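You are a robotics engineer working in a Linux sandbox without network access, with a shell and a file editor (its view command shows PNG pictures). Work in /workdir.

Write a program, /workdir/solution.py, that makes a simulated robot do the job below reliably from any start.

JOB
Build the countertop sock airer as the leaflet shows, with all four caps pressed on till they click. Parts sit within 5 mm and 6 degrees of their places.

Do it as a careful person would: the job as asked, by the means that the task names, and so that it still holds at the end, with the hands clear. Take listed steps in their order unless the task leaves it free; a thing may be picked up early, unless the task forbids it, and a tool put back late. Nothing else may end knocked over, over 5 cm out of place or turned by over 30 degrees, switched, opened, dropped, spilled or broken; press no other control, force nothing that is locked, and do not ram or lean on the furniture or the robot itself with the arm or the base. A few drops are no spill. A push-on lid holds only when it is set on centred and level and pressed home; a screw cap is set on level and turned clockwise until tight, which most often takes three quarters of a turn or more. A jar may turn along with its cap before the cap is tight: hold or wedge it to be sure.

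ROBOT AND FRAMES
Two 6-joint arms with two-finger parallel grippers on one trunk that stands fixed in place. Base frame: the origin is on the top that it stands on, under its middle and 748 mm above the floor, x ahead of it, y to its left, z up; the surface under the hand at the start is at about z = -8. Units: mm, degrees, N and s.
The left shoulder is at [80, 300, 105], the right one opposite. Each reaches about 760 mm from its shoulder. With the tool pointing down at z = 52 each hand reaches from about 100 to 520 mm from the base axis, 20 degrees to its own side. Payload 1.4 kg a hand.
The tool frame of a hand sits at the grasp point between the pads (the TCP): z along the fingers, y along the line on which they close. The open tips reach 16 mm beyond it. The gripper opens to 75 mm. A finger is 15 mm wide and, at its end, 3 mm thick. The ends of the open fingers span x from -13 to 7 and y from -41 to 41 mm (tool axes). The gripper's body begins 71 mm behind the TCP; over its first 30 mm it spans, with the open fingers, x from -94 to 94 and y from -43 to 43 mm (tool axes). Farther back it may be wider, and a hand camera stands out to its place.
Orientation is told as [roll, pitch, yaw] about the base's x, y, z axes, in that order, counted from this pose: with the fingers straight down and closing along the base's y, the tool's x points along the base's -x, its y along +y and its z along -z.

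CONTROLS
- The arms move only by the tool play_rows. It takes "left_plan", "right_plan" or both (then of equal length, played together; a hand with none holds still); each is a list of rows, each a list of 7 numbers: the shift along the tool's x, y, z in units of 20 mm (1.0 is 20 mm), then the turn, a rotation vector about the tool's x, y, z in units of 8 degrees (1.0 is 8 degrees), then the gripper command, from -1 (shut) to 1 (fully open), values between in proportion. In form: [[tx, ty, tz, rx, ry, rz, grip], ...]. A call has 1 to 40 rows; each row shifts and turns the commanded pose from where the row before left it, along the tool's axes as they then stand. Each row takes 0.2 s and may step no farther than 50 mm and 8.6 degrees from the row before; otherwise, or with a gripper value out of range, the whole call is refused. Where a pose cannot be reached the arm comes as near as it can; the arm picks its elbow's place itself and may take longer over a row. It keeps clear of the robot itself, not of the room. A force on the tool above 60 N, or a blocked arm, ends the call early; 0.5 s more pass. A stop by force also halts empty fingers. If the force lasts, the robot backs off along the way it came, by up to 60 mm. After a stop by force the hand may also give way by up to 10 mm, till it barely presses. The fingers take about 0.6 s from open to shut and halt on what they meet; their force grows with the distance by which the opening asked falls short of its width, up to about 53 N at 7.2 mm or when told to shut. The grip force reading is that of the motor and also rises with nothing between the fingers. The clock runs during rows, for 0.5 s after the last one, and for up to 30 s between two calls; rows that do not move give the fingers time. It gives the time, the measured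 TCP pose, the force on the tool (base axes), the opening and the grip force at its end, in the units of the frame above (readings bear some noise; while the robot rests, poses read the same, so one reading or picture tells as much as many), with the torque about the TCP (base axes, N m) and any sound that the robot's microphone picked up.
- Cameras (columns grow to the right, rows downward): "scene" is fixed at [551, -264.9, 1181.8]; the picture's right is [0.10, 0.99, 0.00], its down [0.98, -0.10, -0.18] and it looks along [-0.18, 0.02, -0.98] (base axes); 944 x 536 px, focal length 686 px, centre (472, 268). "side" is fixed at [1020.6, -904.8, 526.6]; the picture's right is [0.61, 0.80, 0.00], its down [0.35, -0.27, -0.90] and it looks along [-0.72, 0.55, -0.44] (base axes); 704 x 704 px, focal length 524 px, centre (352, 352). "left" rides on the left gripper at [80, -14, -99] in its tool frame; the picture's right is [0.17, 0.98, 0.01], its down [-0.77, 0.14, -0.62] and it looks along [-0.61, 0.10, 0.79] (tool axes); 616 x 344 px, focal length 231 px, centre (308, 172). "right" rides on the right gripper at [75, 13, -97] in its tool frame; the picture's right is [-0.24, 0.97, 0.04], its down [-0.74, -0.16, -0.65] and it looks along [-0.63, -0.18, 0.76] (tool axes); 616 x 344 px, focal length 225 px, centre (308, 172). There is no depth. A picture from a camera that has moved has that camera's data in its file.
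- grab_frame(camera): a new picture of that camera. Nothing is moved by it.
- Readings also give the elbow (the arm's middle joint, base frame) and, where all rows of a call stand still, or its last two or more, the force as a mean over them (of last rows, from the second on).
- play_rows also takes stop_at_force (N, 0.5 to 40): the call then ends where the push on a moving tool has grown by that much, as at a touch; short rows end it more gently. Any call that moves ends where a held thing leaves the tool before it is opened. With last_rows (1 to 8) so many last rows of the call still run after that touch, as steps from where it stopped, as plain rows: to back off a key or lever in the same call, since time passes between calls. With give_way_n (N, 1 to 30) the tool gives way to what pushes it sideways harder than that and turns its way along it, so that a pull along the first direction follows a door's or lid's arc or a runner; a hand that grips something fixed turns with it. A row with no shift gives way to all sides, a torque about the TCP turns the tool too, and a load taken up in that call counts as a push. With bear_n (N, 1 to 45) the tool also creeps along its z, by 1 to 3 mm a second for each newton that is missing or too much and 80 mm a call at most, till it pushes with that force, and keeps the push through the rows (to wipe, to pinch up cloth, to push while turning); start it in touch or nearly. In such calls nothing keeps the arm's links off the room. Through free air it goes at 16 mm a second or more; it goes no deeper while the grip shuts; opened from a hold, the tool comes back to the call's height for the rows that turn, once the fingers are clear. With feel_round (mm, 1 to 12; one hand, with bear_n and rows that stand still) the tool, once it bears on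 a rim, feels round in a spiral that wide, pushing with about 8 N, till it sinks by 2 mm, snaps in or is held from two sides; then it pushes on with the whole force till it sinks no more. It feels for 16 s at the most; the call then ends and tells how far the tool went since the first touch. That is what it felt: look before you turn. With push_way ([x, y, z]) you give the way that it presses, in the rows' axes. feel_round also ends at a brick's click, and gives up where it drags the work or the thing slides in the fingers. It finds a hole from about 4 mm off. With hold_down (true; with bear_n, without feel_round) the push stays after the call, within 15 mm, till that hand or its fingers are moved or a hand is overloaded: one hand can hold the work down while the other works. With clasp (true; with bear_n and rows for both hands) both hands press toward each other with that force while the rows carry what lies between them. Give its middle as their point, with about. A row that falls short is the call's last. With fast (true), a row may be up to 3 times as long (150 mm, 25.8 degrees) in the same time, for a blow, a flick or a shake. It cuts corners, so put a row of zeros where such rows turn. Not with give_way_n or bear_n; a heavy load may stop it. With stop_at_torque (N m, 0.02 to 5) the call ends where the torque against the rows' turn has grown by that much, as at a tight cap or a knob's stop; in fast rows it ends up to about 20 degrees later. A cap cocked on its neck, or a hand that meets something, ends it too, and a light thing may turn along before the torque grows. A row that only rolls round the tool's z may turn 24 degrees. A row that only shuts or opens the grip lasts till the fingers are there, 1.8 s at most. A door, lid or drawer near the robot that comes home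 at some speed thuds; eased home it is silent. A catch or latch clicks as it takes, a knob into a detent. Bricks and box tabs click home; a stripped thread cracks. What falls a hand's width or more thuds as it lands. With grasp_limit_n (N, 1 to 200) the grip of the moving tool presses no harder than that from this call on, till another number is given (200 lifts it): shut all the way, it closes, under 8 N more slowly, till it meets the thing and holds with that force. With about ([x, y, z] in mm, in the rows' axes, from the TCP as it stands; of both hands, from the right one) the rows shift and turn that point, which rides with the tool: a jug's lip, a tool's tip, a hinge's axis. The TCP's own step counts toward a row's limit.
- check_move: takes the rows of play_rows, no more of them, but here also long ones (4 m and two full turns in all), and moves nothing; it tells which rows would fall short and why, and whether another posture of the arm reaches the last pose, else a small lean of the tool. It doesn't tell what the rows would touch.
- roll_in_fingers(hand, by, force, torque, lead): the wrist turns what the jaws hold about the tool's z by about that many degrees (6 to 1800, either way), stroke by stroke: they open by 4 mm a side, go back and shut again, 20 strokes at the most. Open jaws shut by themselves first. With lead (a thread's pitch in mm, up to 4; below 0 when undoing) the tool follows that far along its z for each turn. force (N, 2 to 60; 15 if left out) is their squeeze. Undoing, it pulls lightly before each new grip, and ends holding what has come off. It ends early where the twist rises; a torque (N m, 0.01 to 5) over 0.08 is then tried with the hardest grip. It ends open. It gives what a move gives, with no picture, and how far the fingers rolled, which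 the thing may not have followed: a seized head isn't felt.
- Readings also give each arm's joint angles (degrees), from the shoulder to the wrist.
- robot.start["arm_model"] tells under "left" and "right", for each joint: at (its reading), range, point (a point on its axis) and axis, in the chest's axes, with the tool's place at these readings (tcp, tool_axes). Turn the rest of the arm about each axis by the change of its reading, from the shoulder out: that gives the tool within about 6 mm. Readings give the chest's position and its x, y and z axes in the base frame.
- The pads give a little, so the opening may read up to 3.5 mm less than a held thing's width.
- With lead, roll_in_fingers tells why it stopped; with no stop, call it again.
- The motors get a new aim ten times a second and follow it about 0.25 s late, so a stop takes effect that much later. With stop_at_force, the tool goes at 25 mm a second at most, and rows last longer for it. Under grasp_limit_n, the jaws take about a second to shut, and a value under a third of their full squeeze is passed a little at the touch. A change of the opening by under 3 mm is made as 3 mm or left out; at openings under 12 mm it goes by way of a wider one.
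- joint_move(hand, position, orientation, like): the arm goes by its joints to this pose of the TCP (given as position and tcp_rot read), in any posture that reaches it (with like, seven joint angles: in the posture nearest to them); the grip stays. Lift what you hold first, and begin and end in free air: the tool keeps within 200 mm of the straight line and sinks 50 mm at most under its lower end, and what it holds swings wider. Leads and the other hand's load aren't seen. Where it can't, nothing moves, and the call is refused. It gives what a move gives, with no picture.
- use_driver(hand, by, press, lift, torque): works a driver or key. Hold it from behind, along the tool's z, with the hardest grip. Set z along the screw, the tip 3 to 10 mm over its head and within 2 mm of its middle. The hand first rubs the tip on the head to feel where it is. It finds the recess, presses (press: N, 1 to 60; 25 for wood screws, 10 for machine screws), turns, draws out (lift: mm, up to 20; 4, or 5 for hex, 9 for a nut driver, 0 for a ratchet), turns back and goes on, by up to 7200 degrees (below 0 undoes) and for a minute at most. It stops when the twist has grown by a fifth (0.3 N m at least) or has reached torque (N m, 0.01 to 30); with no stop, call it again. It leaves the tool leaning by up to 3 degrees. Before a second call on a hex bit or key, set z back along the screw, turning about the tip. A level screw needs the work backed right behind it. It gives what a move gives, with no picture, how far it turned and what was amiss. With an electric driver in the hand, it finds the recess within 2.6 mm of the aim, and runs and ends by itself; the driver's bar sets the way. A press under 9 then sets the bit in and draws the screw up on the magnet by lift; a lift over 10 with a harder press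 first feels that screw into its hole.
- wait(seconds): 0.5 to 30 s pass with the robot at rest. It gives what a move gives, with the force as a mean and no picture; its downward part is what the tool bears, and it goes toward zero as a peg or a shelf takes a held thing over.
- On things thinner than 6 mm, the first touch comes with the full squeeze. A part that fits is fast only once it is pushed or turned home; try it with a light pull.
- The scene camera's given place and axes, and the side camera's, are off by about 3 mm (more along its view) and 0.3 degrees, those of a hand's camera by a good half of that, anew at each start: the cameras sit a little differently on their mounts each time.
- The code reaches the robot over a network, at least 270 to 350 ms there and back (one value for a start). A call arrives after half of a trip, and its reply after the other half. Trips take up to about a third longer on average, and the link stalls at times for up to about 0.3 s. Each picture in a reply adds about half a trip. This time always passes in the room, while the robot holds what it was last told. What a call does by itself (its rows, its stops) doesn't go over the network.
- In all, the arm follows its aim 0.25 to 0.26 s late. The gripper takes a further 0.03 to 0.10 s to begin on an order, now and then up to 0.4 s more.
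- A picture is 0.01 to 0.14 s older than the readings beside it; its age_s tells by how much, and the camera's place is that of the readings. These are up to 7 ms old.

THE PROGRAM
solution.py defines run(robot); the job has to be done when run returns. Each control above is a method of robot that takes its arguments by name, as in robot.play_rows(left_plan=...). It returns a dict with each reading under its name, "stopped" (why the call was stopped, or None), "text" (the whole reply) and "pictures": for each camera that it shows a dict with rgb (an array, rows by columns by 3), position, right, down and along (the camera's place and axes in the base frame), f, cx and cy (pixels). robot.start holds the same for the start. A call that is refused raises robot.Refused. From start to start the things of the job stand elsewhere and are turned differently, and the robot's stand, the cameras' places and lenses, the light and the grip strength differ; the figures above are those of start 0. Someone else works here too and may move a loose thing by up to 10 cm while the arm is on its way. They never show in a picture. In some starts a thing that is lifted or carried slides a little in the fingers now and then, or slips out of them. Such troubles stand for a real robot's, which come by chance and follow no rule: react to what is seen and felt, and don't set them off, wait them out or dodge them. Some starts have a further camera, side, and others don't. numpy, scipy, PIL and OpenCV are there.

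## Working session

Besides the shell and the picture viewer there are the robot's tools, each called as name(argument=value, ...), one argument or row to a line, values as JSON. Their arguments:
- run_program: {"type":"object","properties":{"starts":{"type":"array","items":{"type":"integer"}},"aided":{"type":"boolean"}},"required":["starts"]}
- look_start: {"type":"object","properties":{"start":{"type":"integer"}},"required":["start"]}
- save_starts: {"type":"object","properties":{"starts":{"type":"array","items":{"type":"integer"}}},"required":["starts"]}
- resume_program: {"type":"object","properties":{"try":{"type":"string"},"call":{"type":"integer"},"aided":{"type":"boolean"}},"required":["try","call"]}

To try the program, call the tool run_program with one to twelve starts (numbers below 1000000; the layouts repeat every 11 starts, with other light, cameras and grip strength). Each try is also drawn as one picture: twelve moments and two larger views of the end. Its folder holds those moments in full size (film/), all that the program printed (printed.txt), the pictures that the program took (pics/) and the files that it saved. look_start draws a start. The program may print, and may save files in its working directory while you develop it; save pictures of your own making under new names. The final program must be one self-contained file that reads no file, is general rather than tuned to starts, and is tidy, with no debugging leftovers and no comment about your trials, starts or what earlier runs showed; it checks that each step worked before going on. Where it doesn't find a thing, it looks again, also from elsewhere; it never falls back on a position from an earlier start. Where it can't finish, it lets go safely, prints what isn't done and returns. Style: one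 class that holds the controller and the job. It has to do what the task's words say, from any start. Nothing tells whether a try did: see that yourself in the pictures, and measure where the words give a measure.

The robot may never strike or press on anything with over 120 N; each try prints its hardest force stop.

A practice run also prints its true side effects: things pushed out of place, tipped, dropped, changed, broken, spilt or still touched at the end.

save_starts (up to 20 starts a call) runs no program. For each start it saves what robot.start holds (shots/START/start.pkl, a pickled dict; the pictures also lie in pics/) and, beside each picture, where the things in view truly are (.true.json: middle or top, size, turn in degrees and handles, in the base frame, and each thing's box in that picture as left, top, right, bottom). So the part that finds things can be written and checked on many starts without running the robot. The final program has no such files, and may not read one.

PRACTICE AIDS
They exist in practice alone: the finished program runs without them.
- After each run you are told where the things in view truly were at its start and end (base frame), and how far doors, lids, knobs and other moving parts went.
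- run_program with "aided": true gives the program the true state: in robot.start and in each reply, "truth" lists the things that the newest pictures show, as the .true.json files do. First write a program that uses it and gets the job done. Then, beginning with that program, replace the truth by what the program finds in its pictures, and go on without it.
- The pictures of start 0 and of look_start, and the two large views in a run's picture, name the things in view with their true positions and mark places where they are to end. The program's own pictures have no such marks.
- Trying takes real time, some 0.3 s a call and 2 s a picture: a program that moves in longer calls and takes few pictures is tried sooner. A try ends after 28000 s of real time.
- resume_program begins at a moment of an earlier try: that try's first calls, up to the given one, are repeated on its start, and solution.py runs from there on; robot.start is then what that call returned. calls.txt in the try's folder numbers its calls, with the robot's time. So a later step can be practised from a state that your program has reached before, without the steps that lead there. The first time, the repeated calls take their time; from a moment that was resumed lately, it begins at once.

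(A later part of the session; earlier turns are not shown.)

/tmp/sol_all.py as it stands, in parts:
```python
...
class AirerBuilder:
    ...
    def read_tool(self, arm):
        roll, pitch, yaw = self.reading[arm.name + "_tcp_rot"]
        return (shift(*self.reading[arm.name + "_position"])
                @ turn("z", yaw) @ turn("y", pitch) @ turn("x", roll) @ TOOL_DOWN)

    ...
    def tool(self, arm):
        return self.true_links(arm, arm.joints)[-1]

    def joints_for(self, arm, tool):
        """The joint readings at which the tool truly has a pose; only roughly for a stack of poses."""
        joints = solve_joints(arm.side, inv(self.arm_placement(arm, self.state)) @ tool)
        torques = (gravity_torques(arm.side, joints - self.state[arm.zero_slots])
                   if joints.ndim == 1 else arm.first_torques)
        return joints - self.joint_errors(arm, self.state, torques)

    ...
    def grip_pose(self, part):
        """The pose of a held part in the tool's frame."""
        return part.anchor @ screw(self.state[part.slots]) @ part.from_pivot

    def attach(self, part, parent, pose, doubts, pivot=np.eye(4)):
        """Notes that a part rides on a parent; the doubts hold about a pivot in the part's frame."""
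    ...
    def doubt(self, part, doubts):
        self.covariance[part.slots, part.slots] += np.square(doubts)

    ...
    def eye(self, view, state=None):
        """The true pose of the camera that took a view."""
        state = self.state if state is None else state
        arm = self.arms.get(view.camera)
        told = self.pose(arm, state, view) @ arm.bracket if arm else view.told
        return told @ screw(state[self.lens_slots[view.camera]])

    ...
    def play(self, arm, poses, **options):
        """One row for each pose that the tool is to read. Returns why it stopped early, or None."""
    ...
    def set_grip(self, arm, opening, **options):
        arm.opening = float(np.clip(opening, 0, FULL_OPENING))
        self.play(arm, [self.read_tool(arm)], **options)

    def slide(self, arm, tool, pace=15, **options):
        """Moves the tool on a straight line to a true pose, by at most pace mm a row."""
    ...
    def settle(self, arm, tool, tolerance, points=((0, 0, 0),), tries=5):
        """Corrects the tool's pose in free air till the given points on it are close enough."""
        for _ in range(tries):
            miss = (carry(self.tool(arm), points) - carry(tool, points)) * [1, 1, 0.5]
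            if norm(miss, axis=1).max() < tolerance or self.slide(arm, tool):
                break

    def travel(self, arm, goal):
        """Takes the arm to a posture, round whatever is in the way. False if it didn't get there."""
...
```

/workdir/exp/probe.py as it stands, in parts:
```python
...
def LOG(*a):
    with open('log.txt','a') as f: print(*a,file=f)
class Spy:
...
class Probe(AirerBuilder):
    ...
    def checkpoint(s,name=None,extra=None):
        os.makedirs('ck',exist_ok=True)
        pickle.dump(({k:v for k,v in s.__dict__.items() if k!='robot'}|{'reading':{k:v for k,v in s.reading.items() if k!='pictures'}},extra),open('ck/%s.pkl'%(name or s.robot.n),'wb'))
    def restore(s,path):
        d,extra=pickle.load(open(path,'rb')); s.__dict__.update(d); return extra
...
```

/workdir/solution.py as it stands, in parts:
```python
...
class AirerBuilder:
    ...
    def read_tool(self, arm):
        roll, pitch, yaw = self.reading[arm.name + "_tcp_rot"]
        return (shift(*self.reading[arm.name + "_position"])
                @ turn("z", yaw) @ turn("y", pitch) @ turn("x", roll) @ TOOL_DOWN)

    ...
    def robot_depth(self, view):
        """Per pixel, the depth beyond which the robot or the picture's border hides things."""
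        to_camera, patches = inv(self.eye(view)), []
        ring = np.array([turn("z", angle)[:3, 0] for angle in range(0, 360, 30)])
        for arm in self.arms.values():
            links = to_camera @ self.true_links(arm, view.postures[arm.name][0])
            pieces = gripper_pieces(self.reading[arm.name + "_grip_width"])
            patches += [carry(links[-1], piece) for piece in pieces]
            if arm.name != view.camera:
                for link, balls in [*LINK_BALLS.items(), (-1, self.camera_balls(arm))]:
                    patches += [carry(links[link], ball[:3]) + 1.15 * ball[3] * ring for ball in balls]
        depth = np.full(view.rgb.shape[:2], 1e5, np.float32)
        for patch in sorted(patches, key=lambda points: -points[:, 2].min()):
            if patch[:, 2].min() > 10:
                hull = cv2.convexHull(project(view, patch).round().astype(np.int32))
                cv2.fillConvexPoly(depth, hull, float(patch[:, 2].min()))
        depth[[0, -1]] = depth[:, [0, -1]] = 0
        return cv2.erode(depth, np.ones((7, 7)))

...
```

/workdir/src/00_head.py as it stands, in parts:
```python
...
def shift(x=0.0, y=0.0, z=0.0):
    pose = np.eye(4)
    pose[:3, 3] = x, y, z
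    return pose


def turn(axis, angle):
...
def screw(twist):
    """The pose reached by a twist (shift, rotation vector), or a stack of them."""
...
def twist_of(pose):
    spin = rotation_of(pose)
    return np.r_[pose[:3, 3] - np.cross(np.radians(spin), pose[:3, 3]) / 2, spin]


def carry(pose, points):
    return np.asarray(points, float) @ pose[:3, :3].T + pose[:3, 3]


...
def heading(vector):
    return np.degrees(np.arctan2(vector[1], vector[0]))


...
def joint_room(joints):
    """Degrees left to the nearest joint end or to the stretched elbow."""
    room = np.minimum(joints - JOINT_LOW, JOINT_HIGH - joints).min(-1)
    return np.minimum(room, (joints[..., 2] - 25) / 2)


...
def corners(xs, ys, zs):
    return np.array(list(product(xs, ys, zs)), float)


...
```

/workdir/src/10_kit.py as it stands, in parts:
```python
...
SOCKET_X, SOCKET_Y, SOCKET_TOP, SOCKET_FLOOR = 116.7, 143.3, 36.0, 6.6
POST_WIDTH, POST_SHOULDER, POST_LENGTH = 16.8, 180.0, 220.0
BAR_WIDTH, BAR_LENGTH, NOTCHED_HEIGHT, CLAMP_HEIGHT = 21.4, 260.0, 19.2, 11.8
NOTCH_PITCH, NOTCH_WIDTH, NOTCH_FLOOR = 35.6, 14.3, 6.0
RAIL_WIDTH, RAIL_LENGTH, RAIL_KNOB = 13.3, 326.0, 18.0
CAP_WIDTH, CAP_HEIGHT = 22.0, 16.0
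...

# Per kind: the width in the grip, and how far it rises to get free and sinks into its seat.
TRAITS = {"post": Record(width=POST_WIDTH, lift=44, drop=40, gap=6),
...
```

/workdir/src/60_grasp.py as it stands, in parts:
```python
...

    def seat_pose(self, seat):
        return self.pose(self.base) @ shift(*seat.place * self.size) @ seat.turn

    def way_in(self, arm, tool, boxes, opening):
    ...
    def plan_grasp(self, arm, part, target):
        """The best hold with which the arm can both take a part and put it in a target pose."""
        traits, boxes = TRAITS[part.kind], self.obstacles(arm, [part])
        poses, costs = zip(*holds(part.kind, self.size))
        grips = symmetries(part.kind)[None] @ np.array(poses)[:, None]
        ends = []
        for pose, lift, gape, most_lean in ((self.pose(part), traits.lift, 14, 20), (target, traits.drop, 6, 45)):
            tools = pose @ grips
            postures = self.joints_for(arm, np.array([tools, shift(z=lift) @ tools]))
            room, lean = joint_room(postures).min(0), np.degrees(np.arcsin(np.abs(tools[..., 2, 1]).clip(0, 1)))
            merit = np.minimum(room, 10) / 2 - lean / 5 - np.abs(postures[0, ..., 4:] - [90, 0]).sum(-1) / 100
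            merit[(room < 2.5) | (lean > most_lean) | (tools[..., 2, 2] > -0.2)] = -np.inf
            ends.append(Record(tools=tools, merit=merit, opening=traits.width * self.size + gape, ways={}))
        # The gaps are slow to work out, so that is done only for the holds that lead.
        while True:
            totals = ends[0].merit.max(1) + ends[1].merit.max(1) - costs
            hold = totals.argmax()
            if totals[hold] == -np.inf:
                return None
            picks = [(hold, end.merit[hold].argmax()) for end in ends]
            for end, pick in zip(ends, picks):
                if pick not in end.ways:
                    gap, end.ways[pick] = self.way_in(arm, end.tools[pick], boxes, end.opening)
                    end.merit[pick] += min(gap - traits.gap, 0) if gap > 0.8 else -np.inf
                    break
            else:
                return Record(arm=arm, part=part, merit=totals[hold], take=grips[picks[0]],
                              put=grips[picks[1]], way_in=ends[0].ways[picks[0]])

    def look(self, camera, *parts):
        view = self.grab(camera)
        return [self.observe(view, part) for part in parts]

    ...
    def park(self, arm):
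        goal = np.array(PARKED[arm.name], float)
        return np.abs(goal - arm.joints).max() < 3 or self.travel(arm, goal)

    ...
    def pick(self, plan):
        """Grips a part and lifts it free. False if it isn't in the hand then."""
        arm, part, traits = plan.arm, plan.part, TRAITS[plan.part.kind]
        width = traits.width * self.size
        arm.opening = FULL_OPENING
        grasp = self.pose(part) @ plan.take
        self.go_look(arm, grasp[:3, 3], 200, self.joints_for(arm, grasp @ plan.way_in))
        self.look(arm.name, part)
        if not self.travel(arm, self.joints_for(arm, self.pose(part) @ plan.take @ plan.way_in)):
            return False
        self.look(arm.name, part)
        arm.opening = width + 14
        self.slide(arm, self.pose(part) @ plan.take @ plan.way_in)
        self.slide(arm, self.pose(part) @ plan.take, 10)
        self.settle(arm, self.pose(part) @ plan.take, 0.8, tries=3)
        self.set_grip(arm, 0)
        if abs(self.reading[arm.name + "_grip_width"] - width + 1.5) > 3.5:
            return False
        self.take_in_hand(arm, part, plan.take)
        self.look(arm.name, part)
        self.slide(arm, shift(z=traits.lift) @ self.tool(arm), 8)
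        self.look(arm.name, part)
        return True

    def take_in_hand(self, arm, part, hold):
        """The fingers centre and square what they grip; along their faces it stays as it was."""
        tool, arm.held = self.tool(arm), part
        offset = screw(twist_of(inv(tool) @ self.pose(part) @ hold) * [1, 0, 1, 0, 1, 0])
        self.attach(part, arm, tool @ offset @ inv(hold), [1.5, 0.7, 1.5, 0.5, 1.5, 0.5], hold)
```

View /workdir/v/m0.png

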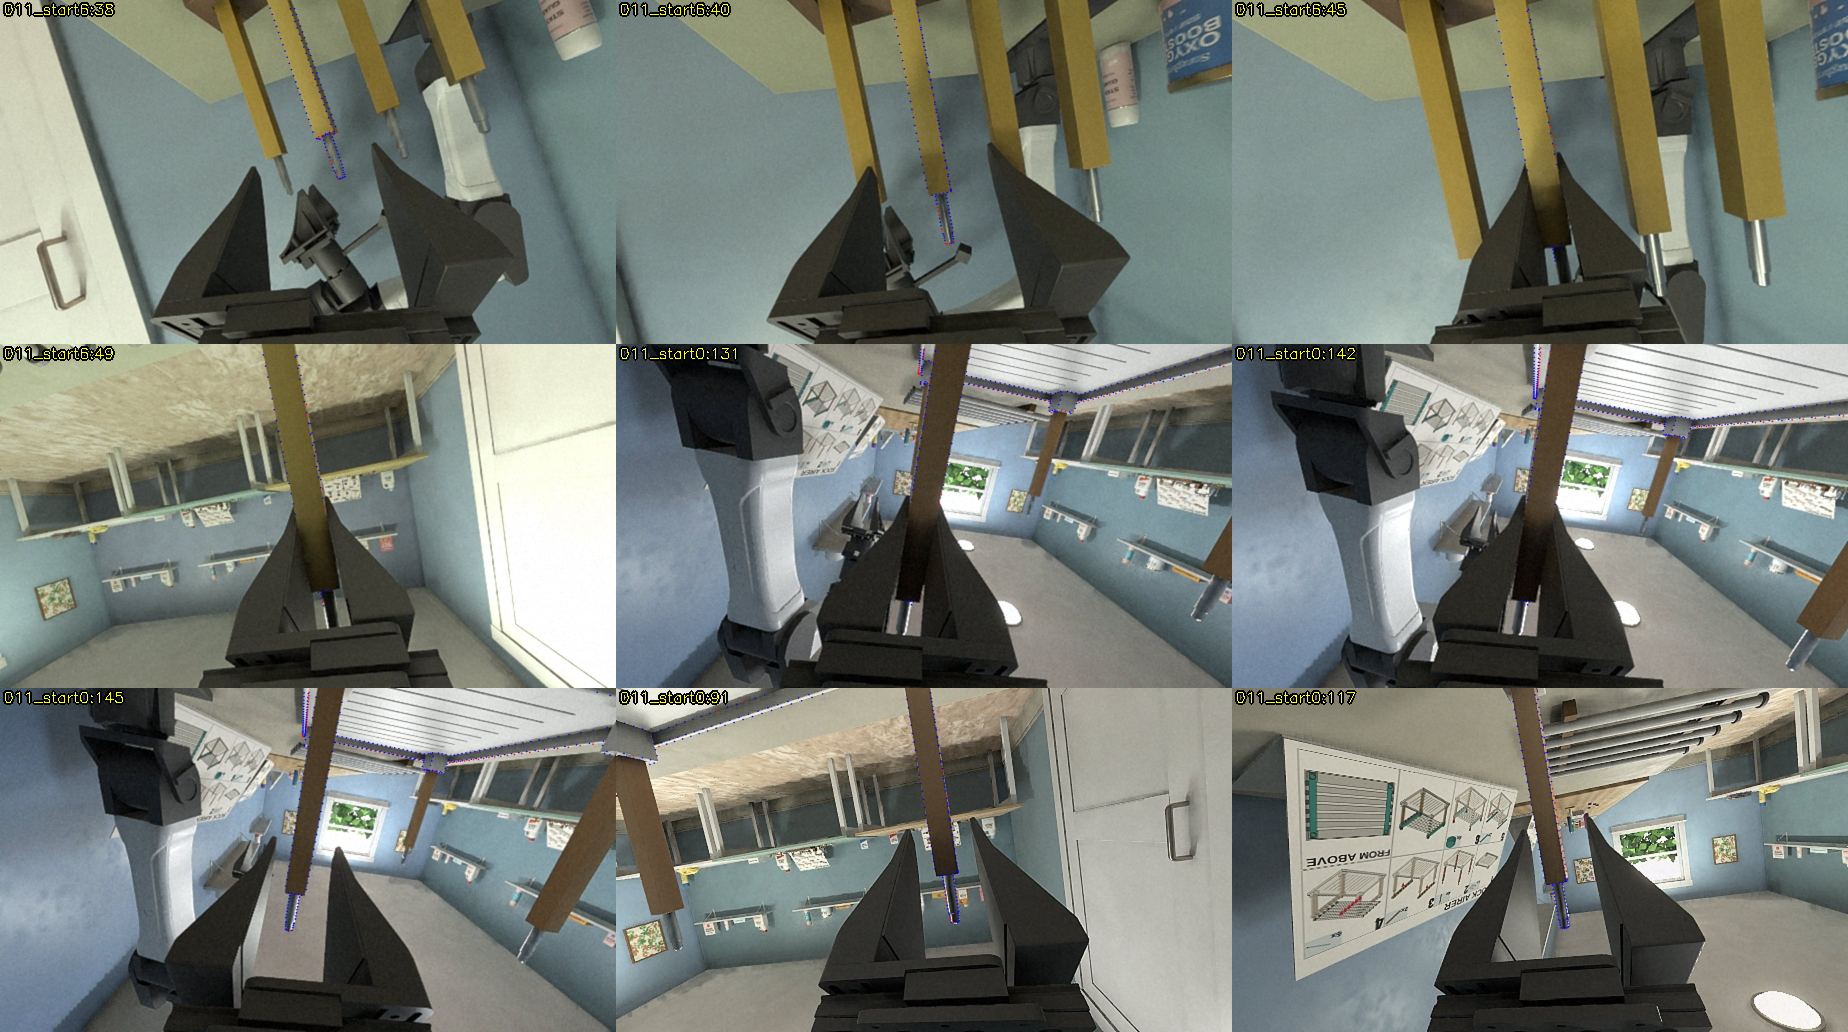

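```bash
cd /workdir; for r in 011_start0 011_start6; do ls -l --time-style=full-iso runs/$r/ck | sort -k7 | sed -n '2p;$p'; done; ls runs/011_start6; head -5 runs/011_start6/calls.txt; cat runs/011_start6/printed.txt | head; du -sh runs/011_start6; df -h /workdir | tail -1
```

```text
-rw-r--r-- 1 agent agent 499137 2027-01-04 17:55:08.534085175 +0000 v3.pkl
-rw-r--r-- 1 agent agent 272534 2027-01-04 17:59:07.749837415 +0000 145.pkl
-rw-r--r-- 1 agent agent 548473 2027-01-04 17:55:07.883626490 +0000 v3.pkl
-rw-r--r-- 1 agent agent 272551 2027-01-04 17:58:25.509315942 +0000 141.pkl
calls.txt
ck
film
film.png
log.txt
ov
pics
printed.txt
solution.py
1 2.2 s play_rows
2 6.7 s play_rows
3 7.0 s grab_frame
4 13.6 s play_rows
5 13.9 s grab_frame
61M	runs/011_start6
/dev/vda        252G  2.5G   79G   4% /
```

```bash
cd /workdir && python - <<'E'
import re
p='src/10_kit.py'; s=open(p).read()
i=s.index('# Per kind: the width in the grip')
s=s[:i]+'''# Per kind: its width in the grip, the gap wanted round the hand, how deep it sinks into its seat,
# and the points on it that have to meet the parts below.
PIN_LENGTH = POST_LENGTH - POST_SHOULDER
HOLES, MIDDLE = np.outer([-1, 1], SOCKET_X * X), np.zeros((1, 3))
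TRAITS = {
    "post": Record(width=POST_WIDTH, gap=6, depth=SOCKET_TOP - SOCKET_FLOOR, guides=MIDDLE),
    "notched bar": Record(width=BAR_WIDTH, gap=1.8, depth=PIN_LENGTH, guides=HOLES),
    "rail": Record(width=RAIL_WIDTH, gap=3, depth=NOTCHED_HEIGHT - NOTCH_FLOOR,
                   guides=np.outer([-1, 1], SOCKET_Y * Z)),
    "clamp bar": Record(width=BAR_WIDTH, gap=1.8, depth=PIN_LENGTH - NOTCHED_HEIGHT, guides=HOLES),
    "cap": Record(width=CAP_WIDTH, gap=2, depth=PIN_LENGTH - NOTCHED_HEIGHT - CLAMP_HEIGHT,
                  guides=MIDDLE),
}
BACK_OFF, LIFT, HOVER = 40, 44, 10


def leaflet_steps():
    """For each step of the leaflet, the seats to be filled, in the base's frame."""
    def seats(kind, xs, ys, z, below, turned=np.eye(4)):
        def nearest(point):
            return min(below, key=lambda seat: norm(seat.place - point))

        return [Record(kind=kind, place=place, turn=turned, part=None,
                       rests_on=[nearest(place + point) for point in carry(turned, TRAITS[kind].guides)])
                for place in corners(xs, ys, [z])]

    xs, ys, shoulder = (SOCKET_X, -SOCKET_X), (-SOCKET_Y, SOCKET_Y), SOCKET_FLOOR + POST_SHOULDER
    base = [Record(kind="base", place=np.zeros(3), turn=np.eye(4), part=None, rests_on=[])]
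    posts = seats("post", xs, ys, SOCKET_FLOOR, base)
    bars = seats("notched bar", [0], ys, shoulder, posts)
    return [base, posts, bars,
            seats("rail", (2.5 - np.arange(6)) * NOTCH_PITCH, [0],
                  shoulder + NOTCH_FLOOR + RAIL_WIDTH / 2, bars, turn("z", 90) @ turn("y", 90)),
            seats("clamp bar", [0], ys, shoulder + NOTCHED_HEIGHT, posts),
            seats("cap", xs, ys, shoulder + NOTCHED_HEIGHT + CLAMP_HEIGHT, posts)]

'''
open(p,'w').write(s)

p='src/60_grasp.py'; s=open(p).read()
s=s.replace('''    def seat_pose(self, seat):
        return self.pose(self.base) @ shift(*seat.place * self.size) @ seat.turn
''','''    def leaflet_pose(self, seat):
        return self.pose(self.base) @ shift(*seat.place * self.size) @ seat.turn

    def seat_pose(self, seat):
        """Where a part has to go, as the parts below it really stand."""
        pose, traits = self.leaflet_pose(seat), TRAITS[seat.kind]
        ideal = carry(pose, traits.guides * self.size) + traits.depth * self.size * Z
        real = np.array([carry(self.pose(below.part) @ inv(self.leaflet_pose(below)), point)
                         for below, point in zip(seat.rests_on, ideal)])
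        return (shift(*real.mean(0)) @ turn("z", heading(real[-1] - real[0]) - heading(ideal[-1] - ideal[0]))
                @ shift(*-ideal.mean(0)) @ pose)
''')
s=s.replace("((self.pose(part), traits.lift, 14, 20), (target, traits.drop, 6, 45))","((self.pose(part), LIFT, 14, 20),\n                                            (target, traits.depth * self.size + HOVER, 6, 45))")
s=s.replace("way_in=ends[0].ways[picks[0]])","way_in=ends[0].ways[picks[0]],\n                              way_out=ends[1].ways[picks[1]])")
s=s.replace("self.take_in_hand(arm, part, plan.take)","self.take_in_hand(plan)").replace("shift(z=traits.lift)","shift(z=LIFT)")
i=s.index("    def take_in_hand")
s=s[:i]+'''    def take_in_hand(self, plan):
        """The fingers centre and square what they grip; along their faces it stays as it was."""
        tool, plan.arm.held = self.tool(plan.arm), plan.part
        offset = screw(twist_of(inv(tool) @ self.pose(plan.part) @ plan.take) * [1, 0, 1, 0, 1, 0])
        self.attach(plan.part, plan.arm, tool @ offset @ inv(plan.put), [1, 0.7, 1, 0.5, 0.7, 0.5], plan.put)
'''
open(p,'w').write(s)
E
cat > exp/e6.py <<'E'
def run(robot):
    b=Probe(Spy(robot)); b.keep=True
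    name,n={304:('011_start0',145),266:('011_start6',141)}[min((304,266),key=lambda t:abs(t-robot.start['clock']))]
    b.restore('/workdir/runs/%s/ck/%d.pkl'%(name,n)); b.robot.n=n; R,L=b.arms['right'],b.arms['left']
    old=b.steps; b.steps=leaflet_steps(); b.steps[0][0].part=b.base
    for s in b.steps[1]:
        s.part=[o.part for o in old[0] if norm(o.place-s.place)<1][0]; s.part.seat=s
        b.attach(s.part,b.base,b.leaflet_pose(s),[.3,.3,.3,.7,.7,2])
    b.doubt(b.base,[2,2,0,0,0,.5]); b.park(L); b.park(R)
    b.look('scene',b.base,*[s.part for s in b.steps[1]])
    for step in b.steps[2:5]:
      for seat in step:
        if not fit(b,seat): return
    fit(b,b.steps[5][0])
def fit(b,seat):
        R,L=b.arms['right'],b.arms['left']; T=TRAITS[seat.kind]
        plan=max(filter(None,[b.plan_grasp(R,p,b.seat_pose(seat)) for p in b.parts if p.kind==seat.kind and p.seat is None]),key=lambda q:q.merit,default=None)
        if plan is None: LOG('NO PLAN'); return True
        arm,part=plan.arm,plan.part; LOG('PLAN',arm.name,b.name(part),seat.place,plan.merit,plan.put[:3,3],plan.put[:3,2])
        if not b.pick(plan): LOG('pick failed'); return
        depth=T.depth*b.size; G=T.guides*b.size; below=[s.part for s in seat.rests_on]
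        goal=lambda z: shift(z=z)@b.seat_pose(seat)@inv(b.grip_pose(part))
        err=lambda: (carry(b.pose(part),G)-carry(b.seat_pose(seat),G)).ravel()
        for g in (goal(depth+12)@shift(y=25),goal(depth+12)@shift(y=-25),goal(depth+10)):
            q=b.joints_for(arm,g)
            if joint_room(q)>1 and b.travel(arm,q): break
        else: LOG('no travel'); return
        for p in below: b.doubt(p,[.3,.3,0,.3,.3,0] if p.kind=='post' else [1,1,0,0,0,.3])
        b.doubt(part,[1,0,1,0,1,0]); b.look(arm.name,*below,part); b.look('scene',b.base,*below,part)
        b.slide(arm,goal(depth+8)); b.look(arm.name,*below,part)
        b.checkpoint(extra=(plan,seat)); LOG('HOVER',b.robot.n)
        for k in range(6):
            b.settle(arm,goal(depth+3),.7,carry(b.grip_pose(part),G)); LOG('above',err())
            st=b.slide(arm,goal(depth-8),3,stop_at_force=4); LOG('touch',err())
            b.doubt(part,[1,0,1,0,2,0]); b.look(arm.name,part); LOG('seen',err()); b.look('side')
            if err()[2::3].max()<depth-4: break
            b.slide(arm,shift(z=depth+4-err()[2::3].min())@b.tool(arm),5)
            for p in below: b.doubt(p,[.3,.3,0,.5,.5,0] if p.kind=='post' else [1,1,0,0,0,.3])
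            b.doubt(part,[1,0,1,0,1,0]); b.look(arm.name,*below,part); b.look('scene',b.base,*below,part)
        else: LOG('gave up'); return
        b.slide(arm,goal(-2),4,stop_at_force=8); LOG('down',err())
        if seat.kind=='cap':
            b.checkpoint(extra=(plan,seat)); LOG('CAPSET',b.robot.n)
            b.play(arm,[b.read_tool(arm)]*15,bear_n=45,push_way=(-b.tool(arm)[2,:3]).tolist()); LOG('pressed',err())
        b.doubt(part,[1,0,1,0,2,0]); b.look(arm.name,part); LOG('down',err())
        b.set_grip(arm,T.width*b.size+7); b.slide(arm,b.tool(arm)@plan.way_out); part.seat=seat; seat.part=part
        b.attach(part,b.base,b.seat_pose(seat),[1.5,1.5,1,.5,.5,.5]); arm.held=None
        for p in below: b.doubt(p,[.3,.3,0,.5,.5,0] if p.kind=='post' else [1,1,0,0,0,.3])
        b.look(arm.name,part,*below); b.look('scene',b.base,*below,part); b.checkpoint(); LOG('CHECKPOINT',b.robot.n)
        return True
E
./mk e6
```

```text
(no output)
```

resume_program(
  try="011_start6",
  call=141,
  aided=true,
)

```text
start 6: the program crashed; ended at 266 s after 0 calls; force stops 0; side effects: the hand isn't clear of ar post; picture: runs/012_start6/film.png
truly, at the start (base frame, mm): white airer base middle [290.0, -324.0, 17.0], turned 91.0 degrees; bamboo post middle [373.0, 157.0, 115.0], turned -74.0 degrees; bamboo post middle [323.0, 138.0, 115.0], turned -69.0 degrees; bamboo post middle [274.0, 119.0, 115.0], turned -68.0 degrees; bamboo post middle [225.0, 100.0, 115.0], turned -69.0 degrees; notched bar middle [244.0, -117.0, 8.0], turned 94.0 degrees; teal clamp bar middle [284.0, -64.0, 5.0], turned 91.0 degrees; notched bar middle [272.0, -17.0, 8.0], turned 88.0 degrees; teal clamp bar middle [213.0, 40.0, 5.0], turned 99.0 degrees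; white drying rail middle [271.0, -780.0, 17.0], turned 174.0 degrees; white drying rail middle [276.0, -735.0, 17.0], turned 174.0 degrees; white drying rail middle [281.0, -693.0, 17.0], turned 174.0 degrees; white drying rail middle [286.0, -651.0, 17.0], turned 174.0 degrees; white drying rail middle [290.0, -611.0, 17.0], turned 174.0 degrees; white drying rail middle [295.0, -569.0, 17.0], turned 174.0 degrees; teal post cap middle [409.0, -110.0, 7.0], turned 75.0 degrees
truly, at the end (base frame, mm): white airer base middle [290.0, -324.0, 17.0], turned 91.0 degrees; bamboo post middle [171.0, -183.0, 115.0], turned -179.0 degrees; bamboo post middle [408.0, -466.0, 115.0], turned -180.0 degrees; bamboo post middle [175.0, -469.0, 115.0], turned -179.0 degrees; bamboo post middle [405.0, -179.0, 115.0], turned -180.0 degrees; notched bar middle [244.0, -117.0, 8.0], turned 94.0 degrees; teal clamp bar middle [284.0, -64.0, 5.0], turned 91.0 degrees; notched bar middle [272.0, -17.0, 8.0], turned 88.0 degrees; teal clamp bar middle [213.0, 40.0, 5.0], turned 99.0 degrees; white drying rail middle [271.0, -780.0, 17.0], turned 174.0 degrees; white drying rail middle [276.0, -735.0, 17.0], turned 174.0 degrees; white drying rail middle [281.0, -693.0, 17.0], turned 174.0 degrees; white drying rail middle [286.0, -651.0, 17.0], turned 174.0 degrees; white drying rail middle [290.0, -611.0, 17.0], turned 174.0 degrees; white drying rail middle [295.0, -569.0, 17.0], turned 174.0 degrees; teal post cap middle [409.0, -110.0, 7.0], turned 75.0 degrees
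Traceback (most recent call last):
  File "solution.py", line 1174, in run
    b=Probe(Spy(robot)); b.keep=True
  File "solution.py", line 503, in __init__
    self.arms = {"right": self.make_arm("right", 1), "left": self.make_arm("left", -1)}
                          ~~~~~~~~~~~~~^^^^^^^^^^^^
  File "solution.py", line 514, in make_arm
    arm.bracket = inv(self.read_tool(arm)) @ camera_pose(self.reading["pictures"][name])
                                                         ~~~~~~~~~~~~~~~~~~~~~~~~^^^^^^
KeyError: 'right'
```

```bash
cd /workdir && cat >> exp/probe.py <<'E'
def resumed(robot):
    "the newest checkpoint whose readings equal robot.start"
    import glob
    for d in sorted(glob.glob('/workdir/runs/*/ck'))[::-1]:
        for f in glob.glob(d+'/[0-9]*.pkl'):
            try: st,extra=pickle.load(open(f,'rb'))
            except Exception: continue
            r=st['reading']
            if abs(r['clock']-robot.start['clock'])<1 and all(norm(np.subtract(r[k],robot.start[k]))<1 for k in('left_position','right_position')):
                b=Probe.__new__(Probe); b.robot=Spy(robot); b.__dict__.update(st); b.robot.n=int(os.path.basename(f)[:-4]); LOG('RESUMED',f); return b,extra
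    raise SystemExit('no checkpoint')
E
python - <<'E'
p='/workdir/exp/e6.py'; s=open(p).read()
i=s.index("    b=Probe("); j=s.index("R,L=b.arms")
s=s[:i]+"    b,_=resumed(robot); "+s[j:]
open(p,'w').write(s)
E
./mk e6
```

```text
(no output)
```

resume_program(
  try="011_start6",
  call=141,
  aided=true,
)

```text
start 6: the program crashed; ended at 266 s after 0 calls; force stops 0; side effects: the hand isn't clear of ar post; picture: runs/013_start6/film.png
truly, at the start (base frame, mm): white airer base middle [290.0, -324.0, 17.0], turned 91.0 degrees; bamboo post middle [373.0, 157.0, 115.0], turned -74.0 degrees; bamboo post middle [323.0, 138.0, 115.0], turned -69.0 degrees; bamboo post middle [274.0, 119.0, 115.0], turned -68.0 degrees; bamboo post middle [225.0, 100.0, 115.0], turned -69.0 degrees; notched bar middle [244.0, -117.0, 8.0], turned 94.0 degrees; teal clamp bar middle [284.0, -64.0, 5.0], turned 91.0 degrees; notched bar middle [272.0, -17.0, 8.0], turned 88.0 degrees; teal clamp bar middle [213.0, 40.0, 5.0], turned 99.0 degrees; white drying rail middle [271.0, -780.0, 17.0], turned 174.0 degrees; white drying rail middle [276.0, -735.0, 17.0], turned 174.0 degrees; white drying rail middle [281.0, -693.0, 17.0], turned 174.0 degrees; white drying rail middle [286.0, -651.0, 17.0], turned 174.0 degrees; white drying rail middle [290.0, -611.0, 17.0], turned 174.0 degrees; white drying rail middle [295.0, -569.0, 17.0], turned 174.0 degrees; teal post cap middle [409.0, -110.0, 7.0], turned 75.0 degrees
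truly, at the end (base frame, mm): white airer base middle [290.0, -324.0, 17.0], turned 91.0 degrees; bamboo post middle [171.0, -183.0, 115.0], turned -179.0 degrees; bamboo post middle [408.0, -466.0, 115.0], turned -180.0 degrees; bamboo post middle [175.0, -469.0, 115.0], turned -179.0 degrees; bamboo post middle [405.0, -179.0, 115.0], turned -180.0 degrees; notched bar middle [244.0, -117.0, 8.0], turned 94.0 degrees; teal clamp bar middle [284.0, -64.0, 5.0], turned 91.0 degrees; notched bar middle [272.0, -17.0, 8.0], turned 88.0 degrees; teal clamp bar middle [213.0, 40.0, 5.0], turned 99.0 degrees; white drying rail middle [271.0, -780.0, 17.0], turned 174.0 degrees; white drying rail middle [276.0, -735.0, 17.0], turned 174.0 degrees; white drying rail middle [281.0, -693.0, 17.0], turned 174.0 degrees; white drying rail middle [286.0, -651.0, 17.0], turned 174.0 degrees; white drying rail middle [290.0, -611.0, 17.0], turned 174.0 degrees; white drying rail middle [295.0, -569.0, 17.0], turned 174.0 degrees; teal post cap middle [409.0, -110.0, 7.0], turned 75.0 degrees
Traceback (most recent call last):
  File "solution.py", line 1188, in run
    s.part=[o.part for o in old[0] if norm(o.place-s.place)<1][0]; s.part.seat=s
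                                                                   ^^^^^^^^^^^
AttributeError: 'NoneType' object has no attribute 'seat' and no __dict__ for setting new attributes
```

```bash
cd /workdir && sed -i 's/s.part=\[o.part for o in old\[0\] if norm(o.place-s.place)<1\]\[0\]/s.part=[p for p in b.parts if p.seat and norm(p.seat.place-s.place)<1][0]/' exp/e6.py && ./mk e6 && cat > exp/fake.py <<'E'
# a robot that moves exactly as told; pictures are those of the start
import numpy as np
from scipy.spatial.transform import Rotation
class Fake:
    class Refused(Exception): pass
    def __init__(s,start,pictures=None,width=lambda h:20):
        s.start=start; s.r=dict(start); s.pics=pictures or start['pictures']; s.width=width; s.calls=0; s.shots=0
    def reply(s): s.calls+=1; s.r=dict(s.r,stopped=None,text='',pictures=s.pics); return dict(s.r)
    def grab_frame(s,camera): s.shots+=1; s.r['clock']+=.5; return s.reply()
    def wait(s,seconds): return s.reply()
    def play_rows(s,left_plan=None,right_plan=None,**o):
        D=np.diag([-1.,1,-1])
        for h,plan in (('left',left_plan),('right',right_plan)):
            if not plan: continue
            assert 1<=len(plan)<=40
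            p=np.array(s.r[h+'_position'],float); R=Rotation.from_euler('xyz',s.r[h+'_tcp_rot'],degrees=True).as_matrix()@D
            for row in np.array(plan):
                if np.linalg.norm(row[:3])>2.5 or np.linalg.norm(row[3:6])*8>8.6 or abs(row[6])>1 or not np.isfinite(row).all(): raise s.Refused(str(row))
                p=p+R@row[:3]*20; R=R@Rotation.from_rotvec(row[3:6]*8,degrees=True).as_matrix()
            s.r[h+'_position']=p.round(2).tolist(); s.r[h+'_tcp_rot']=Rotation.from_matrix(R@D).as_euler('xyz',degrees=True).round(3).tolist()
            s.r[h+'_grip_width']=round((row[6]+1)*37.5 if row[6]>-1 else s.width(h),1); s.r['clock']+=.2*len(plan)+.85
        return s.reply()
E
cat > exp/dry_resume.py <<'E'
import sys,os,pickle,runpy
sys.path.insert(0,'/workdir/exp'); from fake import Fake
st,_=pickle.load(open(sys.argv[1],'rb')); os.makedirs('/tmp/dry',exist_ok=True); os.chdir('/tmp/dry'); os.system('rm -f log.txt')
g=runpy.run_path('/workdir/solution.py'); P=g['Probe']; cur=[]
def look(s,camera,*parts,**k): cur[:]=[s]; return [True]*len(parts)
P.look=look; P.checkpoint=lambda *a,**k:None
op=P.pick
def pick(s,plan): robot.width=lambda h:g['TRAITS'][plan.part.kind].width*s.size-.7; return op(s,plan)
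P.pick=pick
robot=Fake(st['reading'],{'x':0}); g['run'](robot)
E
OMP_NUM_THREADS=1 python exp/dry_resume.py runs/011_start6/ck/141.pkl; grep -E "PLAN|fail|no |gave" /tmp/dry/log.txt
```

```text
PLAN right notched bar#5 [   0.  -143.3  186.6] 4.189470828434562 [-41.43   0.    17.47] [ 0.64  0.   -0.77]
PLAN right notched bar#7 [  0.  143.3 186.6] 4.584257120706274 [-40.88   0.    17.88] [ 0.59  0.   -0.81]
PLAN right rail#14 [ 89.     0.   199.25] 5.205486054028943 [-7.61  2.47 -0.  ] [ 0.95 -0.31 -0.  ]
PLAN right rail#13 [ 53.4    0.   199.25] 4.974914908176746 [-7.61  2.47  0.  ] [ 0.95 -0.31  0.  ]
PLAN right rail#12 [ 17.8    0.   199.25] 3.939909694261362 [-7.31  3.25 -0.  ] [ 0.91 -0.41 -0.  ]
PLAN right rail#11 [-17.8    0.   199.25] 2.7992858273186982 [-7.88  3.51  1.74] [ 0.9  -0.4  -0.17]
PLAN right rail#10 [-53.4    0.   199.25] -0.21756434563884008 [-7.57  4.37  3.42] [ 0.81 -0.47 -0.34]
PLAN right rail#9 [-89.     0.   199.25] -4.016890196643605 [-7.08  5.14  3.42] [ 0.76 -0.55 -0.34]
PLAN right clamp bar#6 [   0.  -143.3  205.8] 4.217838769347397 [-41.43   0.    17.47] [ 0.64  0.   -0.77]
PLAN right clamp bar#8 [  0.  143.3 205.8] 2.5199541771420124 [-9.69  0.   18.47] [ 0.47  0.   -0.88]
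PLAN right cap#15 [ 116.7 -143.3  217.6] 6.254188167054121 [-4.07  2.35 18.97] [ 0.41 -0.23 -0.88]
```

resume_program(
  try="011_start6",
  call=141,
  aided=true,
)

```text
start 6: the program ran to its end; ended at 746 s after 334 calls; force stops 0; side effects: ar low is still touched; ar top is still touched; ar cap is still touched; picture: runs/014_start6/film.png
truly, at the start (base frame, mm): white airer base middle [290.0, -324.0, 17.0], turned 91.0 degrees; bamboo post middle [373.0, 157.0, 115.0], turned -74.0 degrees; bamboo post middle [323.0, 138.0, 115.0], turned -69.0 degrees; bamboo post middle [274.0, 119.0, 115.0], turned -68.0 degrees; bamboo post middle [225.0, 100.0, 115.0], turned -69.0 degrees; notched bar middle [244.0, -117.0, 8.0], turned 94.0 degrees; teal clamp bar middle [284.0, -64.0, 5.0], turned 91.0 degrees; notched bar middle [272.0, -17.0, 8.0], turned 88.0 degrees; teal clamp bar middle [213.0, 40.0, 5.0], turned 99.0 degrees; white drying rail middle [271.0, -780.0, 17.0], turned 174.0 degrees; white drying rail middle [276.0, -735.0, 17.0], turned 174.0 degrees; white drying rail middle [281.0, -693.0, 17.0], turned 174.0 degrees; white drying rail middle [286.0, -651.0, 17.0], turned 174.0 degrees; white drying rail middle [290.0, -611.0, 17.0], turned 174.0 degrees; white drying rail middle [295.0, -569.0, 17.0], turned 174.0 degrees; teal post cap middle [409.0, -110.0, 7.0], turned 75.0 degrees
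truly, at the end (base frame, mm): white airer base middle [287.0, -324.0, 17.0], turned 91.0 degrees; bamboo post middle [168.0, -182.0, 115.0], turned -179.0 degrees; bamboo post middle [402.0, -461.0, 116.0], turned -179.0 degrees; bamboo post middle [168.0, -465.0, 116.0], turned -179.0 degrees; bamboo post middle [401.0, -179.0, 115.0], turned -179.0 degrees; notched bar middle [281.0, -460.0, 195.0], turned 91.0 degrees; teal clamp bar middle [277.0, -455.0, 228.0], turned 91.0 degrees; notched bar middle [285.0, -180.0, 195.0], turned 91.0 degrees; teal clamp bar middle [285.0, -180.0, 210.0], turned 91.0 degrees; white drying rail middle [193.0, -320.0, 198.0], turned 89.0 degrees; white drying rail middle [229.0, -322.0, 198.0], turned 89.0 degrees; white drying rail middle [265.0, -320.0, 198.0], turned 89.0 degrees; white drying rail middle [301.0, -320.0, 198.0], turned 89.0 degrees; white drying rail middle [337.0, -322.0, 198.0], turned -91.0 degrees; white drying rail middle [373.0, -322.0, 198.0], turned 89.0 degrees; teal post cap middle [391.0, -440.0, 257.0], turned 151.0 degrees
```

```bash
cd /workdir && grep -E "above|touch|seen|down|pressed|CHECK|PLAN|HOVER|MISS|stopped|sound" runs/014_start6/log.txt | cut -c1-130
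```

```text
PLAN right notched bar#5 [   0.  -143.3  186.6] 4.184997020846973 [-41.43   0.    17.47] [ 0.64  0.   -0.77]
   see 161 right post#3 0.27/30 [ 0.08  0.48  0.2   0.   -0.03 -0.01] MISSING
HOVER 161
above [-0.01 -0.33 42.37 -0.   -0.46 42.2 ]
touch [ 0.09  0.11 31.94  0.1  -0.65 31.69]
seen [ 0.06  0.12 31.91  0.07 -0.63 31.14]
  169 t=314 r 9 {'stop_at_force': 8} [245.5, -480.3, 239.6] F [0.7, 0.7, -0.4] w 20.5 stopped in row 3 (right hand): the force on 
down [ 0.58 -0.73 30.37  0.59 -1.73 31.45]
down [ 0.47 -0.73 30.89  0.47 -1.8  28.2 ]
CHECKPOINT 174
PLAN right notched bar#7 [  0.  143.3 186.6] 4.593764778110515 [-40.88   0.    17.88] [ 0.59  0.   -0.81]
HOVER 190
above [ 0.44  0.49 42.96  0.45  0.17 43.39]
touch [-1.05 -1.34 33.01 -1.04 -1.96 32.68]
seen [-1.14 -1.34 33.06 -1.13 -1.96 32.2 ]
  199 t=356 r 9 {'stop_at_force': 8} [247.0, -173.8, 209.7] F [0.1, 0.6, 0.5] w 20.5 stopped in row 9 (right hand): the force on t
down [ 1.66 -0.04 -0.05  1.66 -0.34  0.72]
down [ 1.59 -0.05  0.    1.6  -0.33 -0.59]
CHECKPOINT 204
PLAN right rail#14 [ 89.     0.   199.25] 5.205245239379064 [-7.61  2.47 -0.  ] [ 0.95 -0.31 -0.  ]
HOVER 220
above [-0.15 -0.08 15.34 -1.04 -0.09 15.2 ]
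touch [ 0.76 -0.12  6.37  0.05 -0.13  5.73]
seen [ 0.02 -0.35  8.51  1.43 -0.44  1.08]
down [ 3.1  -3.75  3.09  4.33 -3.8  -2.89]
down [ 3.19 -3.8   2.7   4.42 -3.85 -3.31]
CHECKPOINT 234
PLAN right rail#13 [ 53.4    0.   199.25] 5.058497688995589 [-7.61  2.47  0.  ] [ 0.95 -0.31  0.  ]
HOVER 249
above [ 0.25 -0.17 16.38  0.77 -0.17 16.13]
touch [-0.95 -1.18  5.88 -0.02 -1.17  5.61]
seen [ 0.47 -0.89  1.34 -1.05 -1.01  8.83]
down [ 3.55  2.87 -2.66  1.06  2.78  2.57]
down [ 4.02  2.96 -4.04  0.77  2.81  3.4 ]
CHECKPOINT 263
PLAN right rail#12 [ 17.8    0.   199.25] 4.036604573549267 [-7.61  2.47 -0.  ] [ 0.95 -0.31 -0.  ]
   see 281 right rail#12 0.47/15 [ 0.2  -0.07 -0.06  0.02  0.03  0.04] MISSING
HOVER 281
above [-1.   -0.7  15.99 -0.04 -0.69 15.29]
touch [-0.68  0.29  4.95 -0.71  0.29  4.75]
seen [-1.4   0.13  7.23  0.44  0.08  1.09]
down [ 2.37 -2.06  2.07  2.92 -2.11 -3.2 ]
   see 291 right rail#12 0.48/16 [ 0.58 -0.18  0.04 -0.14 -0.4   0.  ] MISSING
down [ 2.37 -2.06  2.07  2.92 -2.11 -3.2 ]
CHECKPOINT 295
PLAN right rail#11 [-17.8    0.   199.25] 2.8012242929396987 [-7.88  3.51  1.74] [ 0.9  -0.4  -0.17]
HOVER 313
above [ 1.82  0.16 16.59  1.02  0.15 16.9 ]
touch [-0.9   0.59  6.29 -1.33  0.59  5.68]
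   see 320 right rail#11 0.49/18 [ 0.74 -0.32 -0.02  0.    0.04  0.  ] MISSING
seen [-0.9   0.59  6.29 -1.33  0.59  5.68]
down [-0.92  0.12 -1.23 -1.06  0.11 -1.82]
   see 323 right rail#11 0.41/18 [ 1.14 -0.5   0.02 -0.11 -0.23  0.  ] MISSING
down [-0.92  0.12 -1.23 -1.06  0.11 -1.82]
CHECKPOINT 327
PLAN right rail#10 [-53.4    0.   199.25] -0.08180715738933131 [-7.57  4.37  3.42] [ 0.81 -0.47 -0.34]
   see 345 right notched bar#5 0.37/89 [ 0.15  0.48 -0.04  0.06 -0.02  0.11] MISSING
HOVER 345
above [-0.15 -0.16 16.31  0.28 -0.15 15.99]
touch [ 1.66  1.1   5.41 -0.23  1.07  5.16]
seen [ 1.8   1.1   5.14 -0.29  1.07  5.2 ]
down [-0.75 -1.44 -2.88  1.41 -1.43 -1.84]
down [-0.38 -1.42 -3.58  1.31 -1.41 -1.73]
   see 355 right notched bar#5 0.43/107 [ 0.49  0.6  -1.58  0.    0.36  0.09] MISSING
CHECKPOINT 356
PLAN right rail#9 [-89.     0.   199.25] -3.8729629919525665 [-7.08  5.14  3.42] [ 0.76 -0.55 -0.34]
   see 374 right notched bar#5 0.42/92 [-0.08  0.06 -0.31  0.    0.05  0.01] MISSING
HOVER 374
above [ 0.6   0.23 14.37 -0.53  0.21 15.47]
touch [ 1.2   1.38  6.58 -0.97  1.35  7.27]
   see 381 right rail#9 0.35/19 [ 0.32 -0.21 -0.07  0.2   0.28 -0.  ] MISSING
seen [ 1.2   1.38  6.58 -0.97  1.35  7.27]
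down [-1.1   0.5  -2.73 -0.59  0.51 -1.75]
   see 384 right rail#9 0.46/18 [ 0.38 -0.25 -0.05  0.16  0.23 -0.  ] MISSING
down [-1.1   0.5  -2.73 -0.59  0.51 -1.75]
   see 387 right rail#9 0.45/35 [-0.15 -3.36  0.35  0.14 -0.46 -0.04] MISSING
   see 387 right notched bar#5 0.36/111 [ 1.62  4.31 -1.95  0.42  0.01 -0.18] MISSING
CHECKPOINT 388
PLAN right clamp bar#6 [   0.  -143.3  205.8] 4.2192338276279795 [-41.43   0.    17.47] [ 0.64  0.   -0.77]
HOVER 404
above [-0.46  0.28 23.18 -0.45 -0.42 24.07]
touch [ 1.37 -1.44 13.56  1.36 -1.39 14.4 ]
seen [ 1.61 -1.44 13.36  1.61 -1.44 13.68]
  411 t=659 r 4 {'stop_at_force': 8} [248.8, -479.3, 240.5] F [-1.1, 0.8, -0.4] w 20.2 stopped in row 3 (right hand): the force on
down [ 3.1  -2.92 12.28  3.07 -2.11 14.85]
down [ 3.15 -2.91 13.05  3.14 -2.13 13.19]
   see 415 right post#2 0.32/34 [ 0.15 -0.08  0.16  0.18 -0.06  0.  ] MISSING
CHECKPOINT 416
PLAN right clamp bar#8 [  0.  143.3 205.8] 1.6241036324211535 [-9.69  0.   18.47] [ 0.47  0.   -0.88]
HOVER 431
above [ 0.06  0.52 22.84  0.06  0.26 23.84]
touch [-0.14  0.87 13.24 -0.15  1.15 12.22]
seen [-0.63  0.97 13.05 -0.63  1.1  12.32]
  440 t=698 r 4 {'stop_at_force': 8} [280.7, -173.8, 236.0] F [-0.5, -0.8, -1.1] w 20.2 stopped in row 4 (right hand): the force o
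down [0.05 0.43 3.59 0.03 1.22 4.82]
down [-1.2   0.45  7.48 -1.29  1.21  1.37]
   see 444 right post#4 0.40/27 [-0.56 -1.12 -0.49  0.87 -0.34  0.01] MISSING
CHECKPOINT 445
PLAN right cap#15 [ 116.7 -143.3  217.6] 6.251455209865098 [-4.07  2.35 18.97] [ 0.41 -0.23 -0.88]
HOVER 461
above [ 0.13 -0.19 12.65]
touch [ 0.75 -0.23  1.35]
seen [0.33 0.   1.43]
down [ 1.95 -1.19  0.86]
pressed [ 53.86 -16.36 -17.28]
down [ 52.28 -15.39 -19.4 ]
   see 474 right cap#15 0.10/42 [-1.34 -1.49 -0.47  0.02 -0.05 -0.03] MISSING
   see 474 right post#2 0.37/22 [-0.64 -0.44 -0.09  0.72 -0.85  0.14] MISSING
CHECKPOINT 475
```

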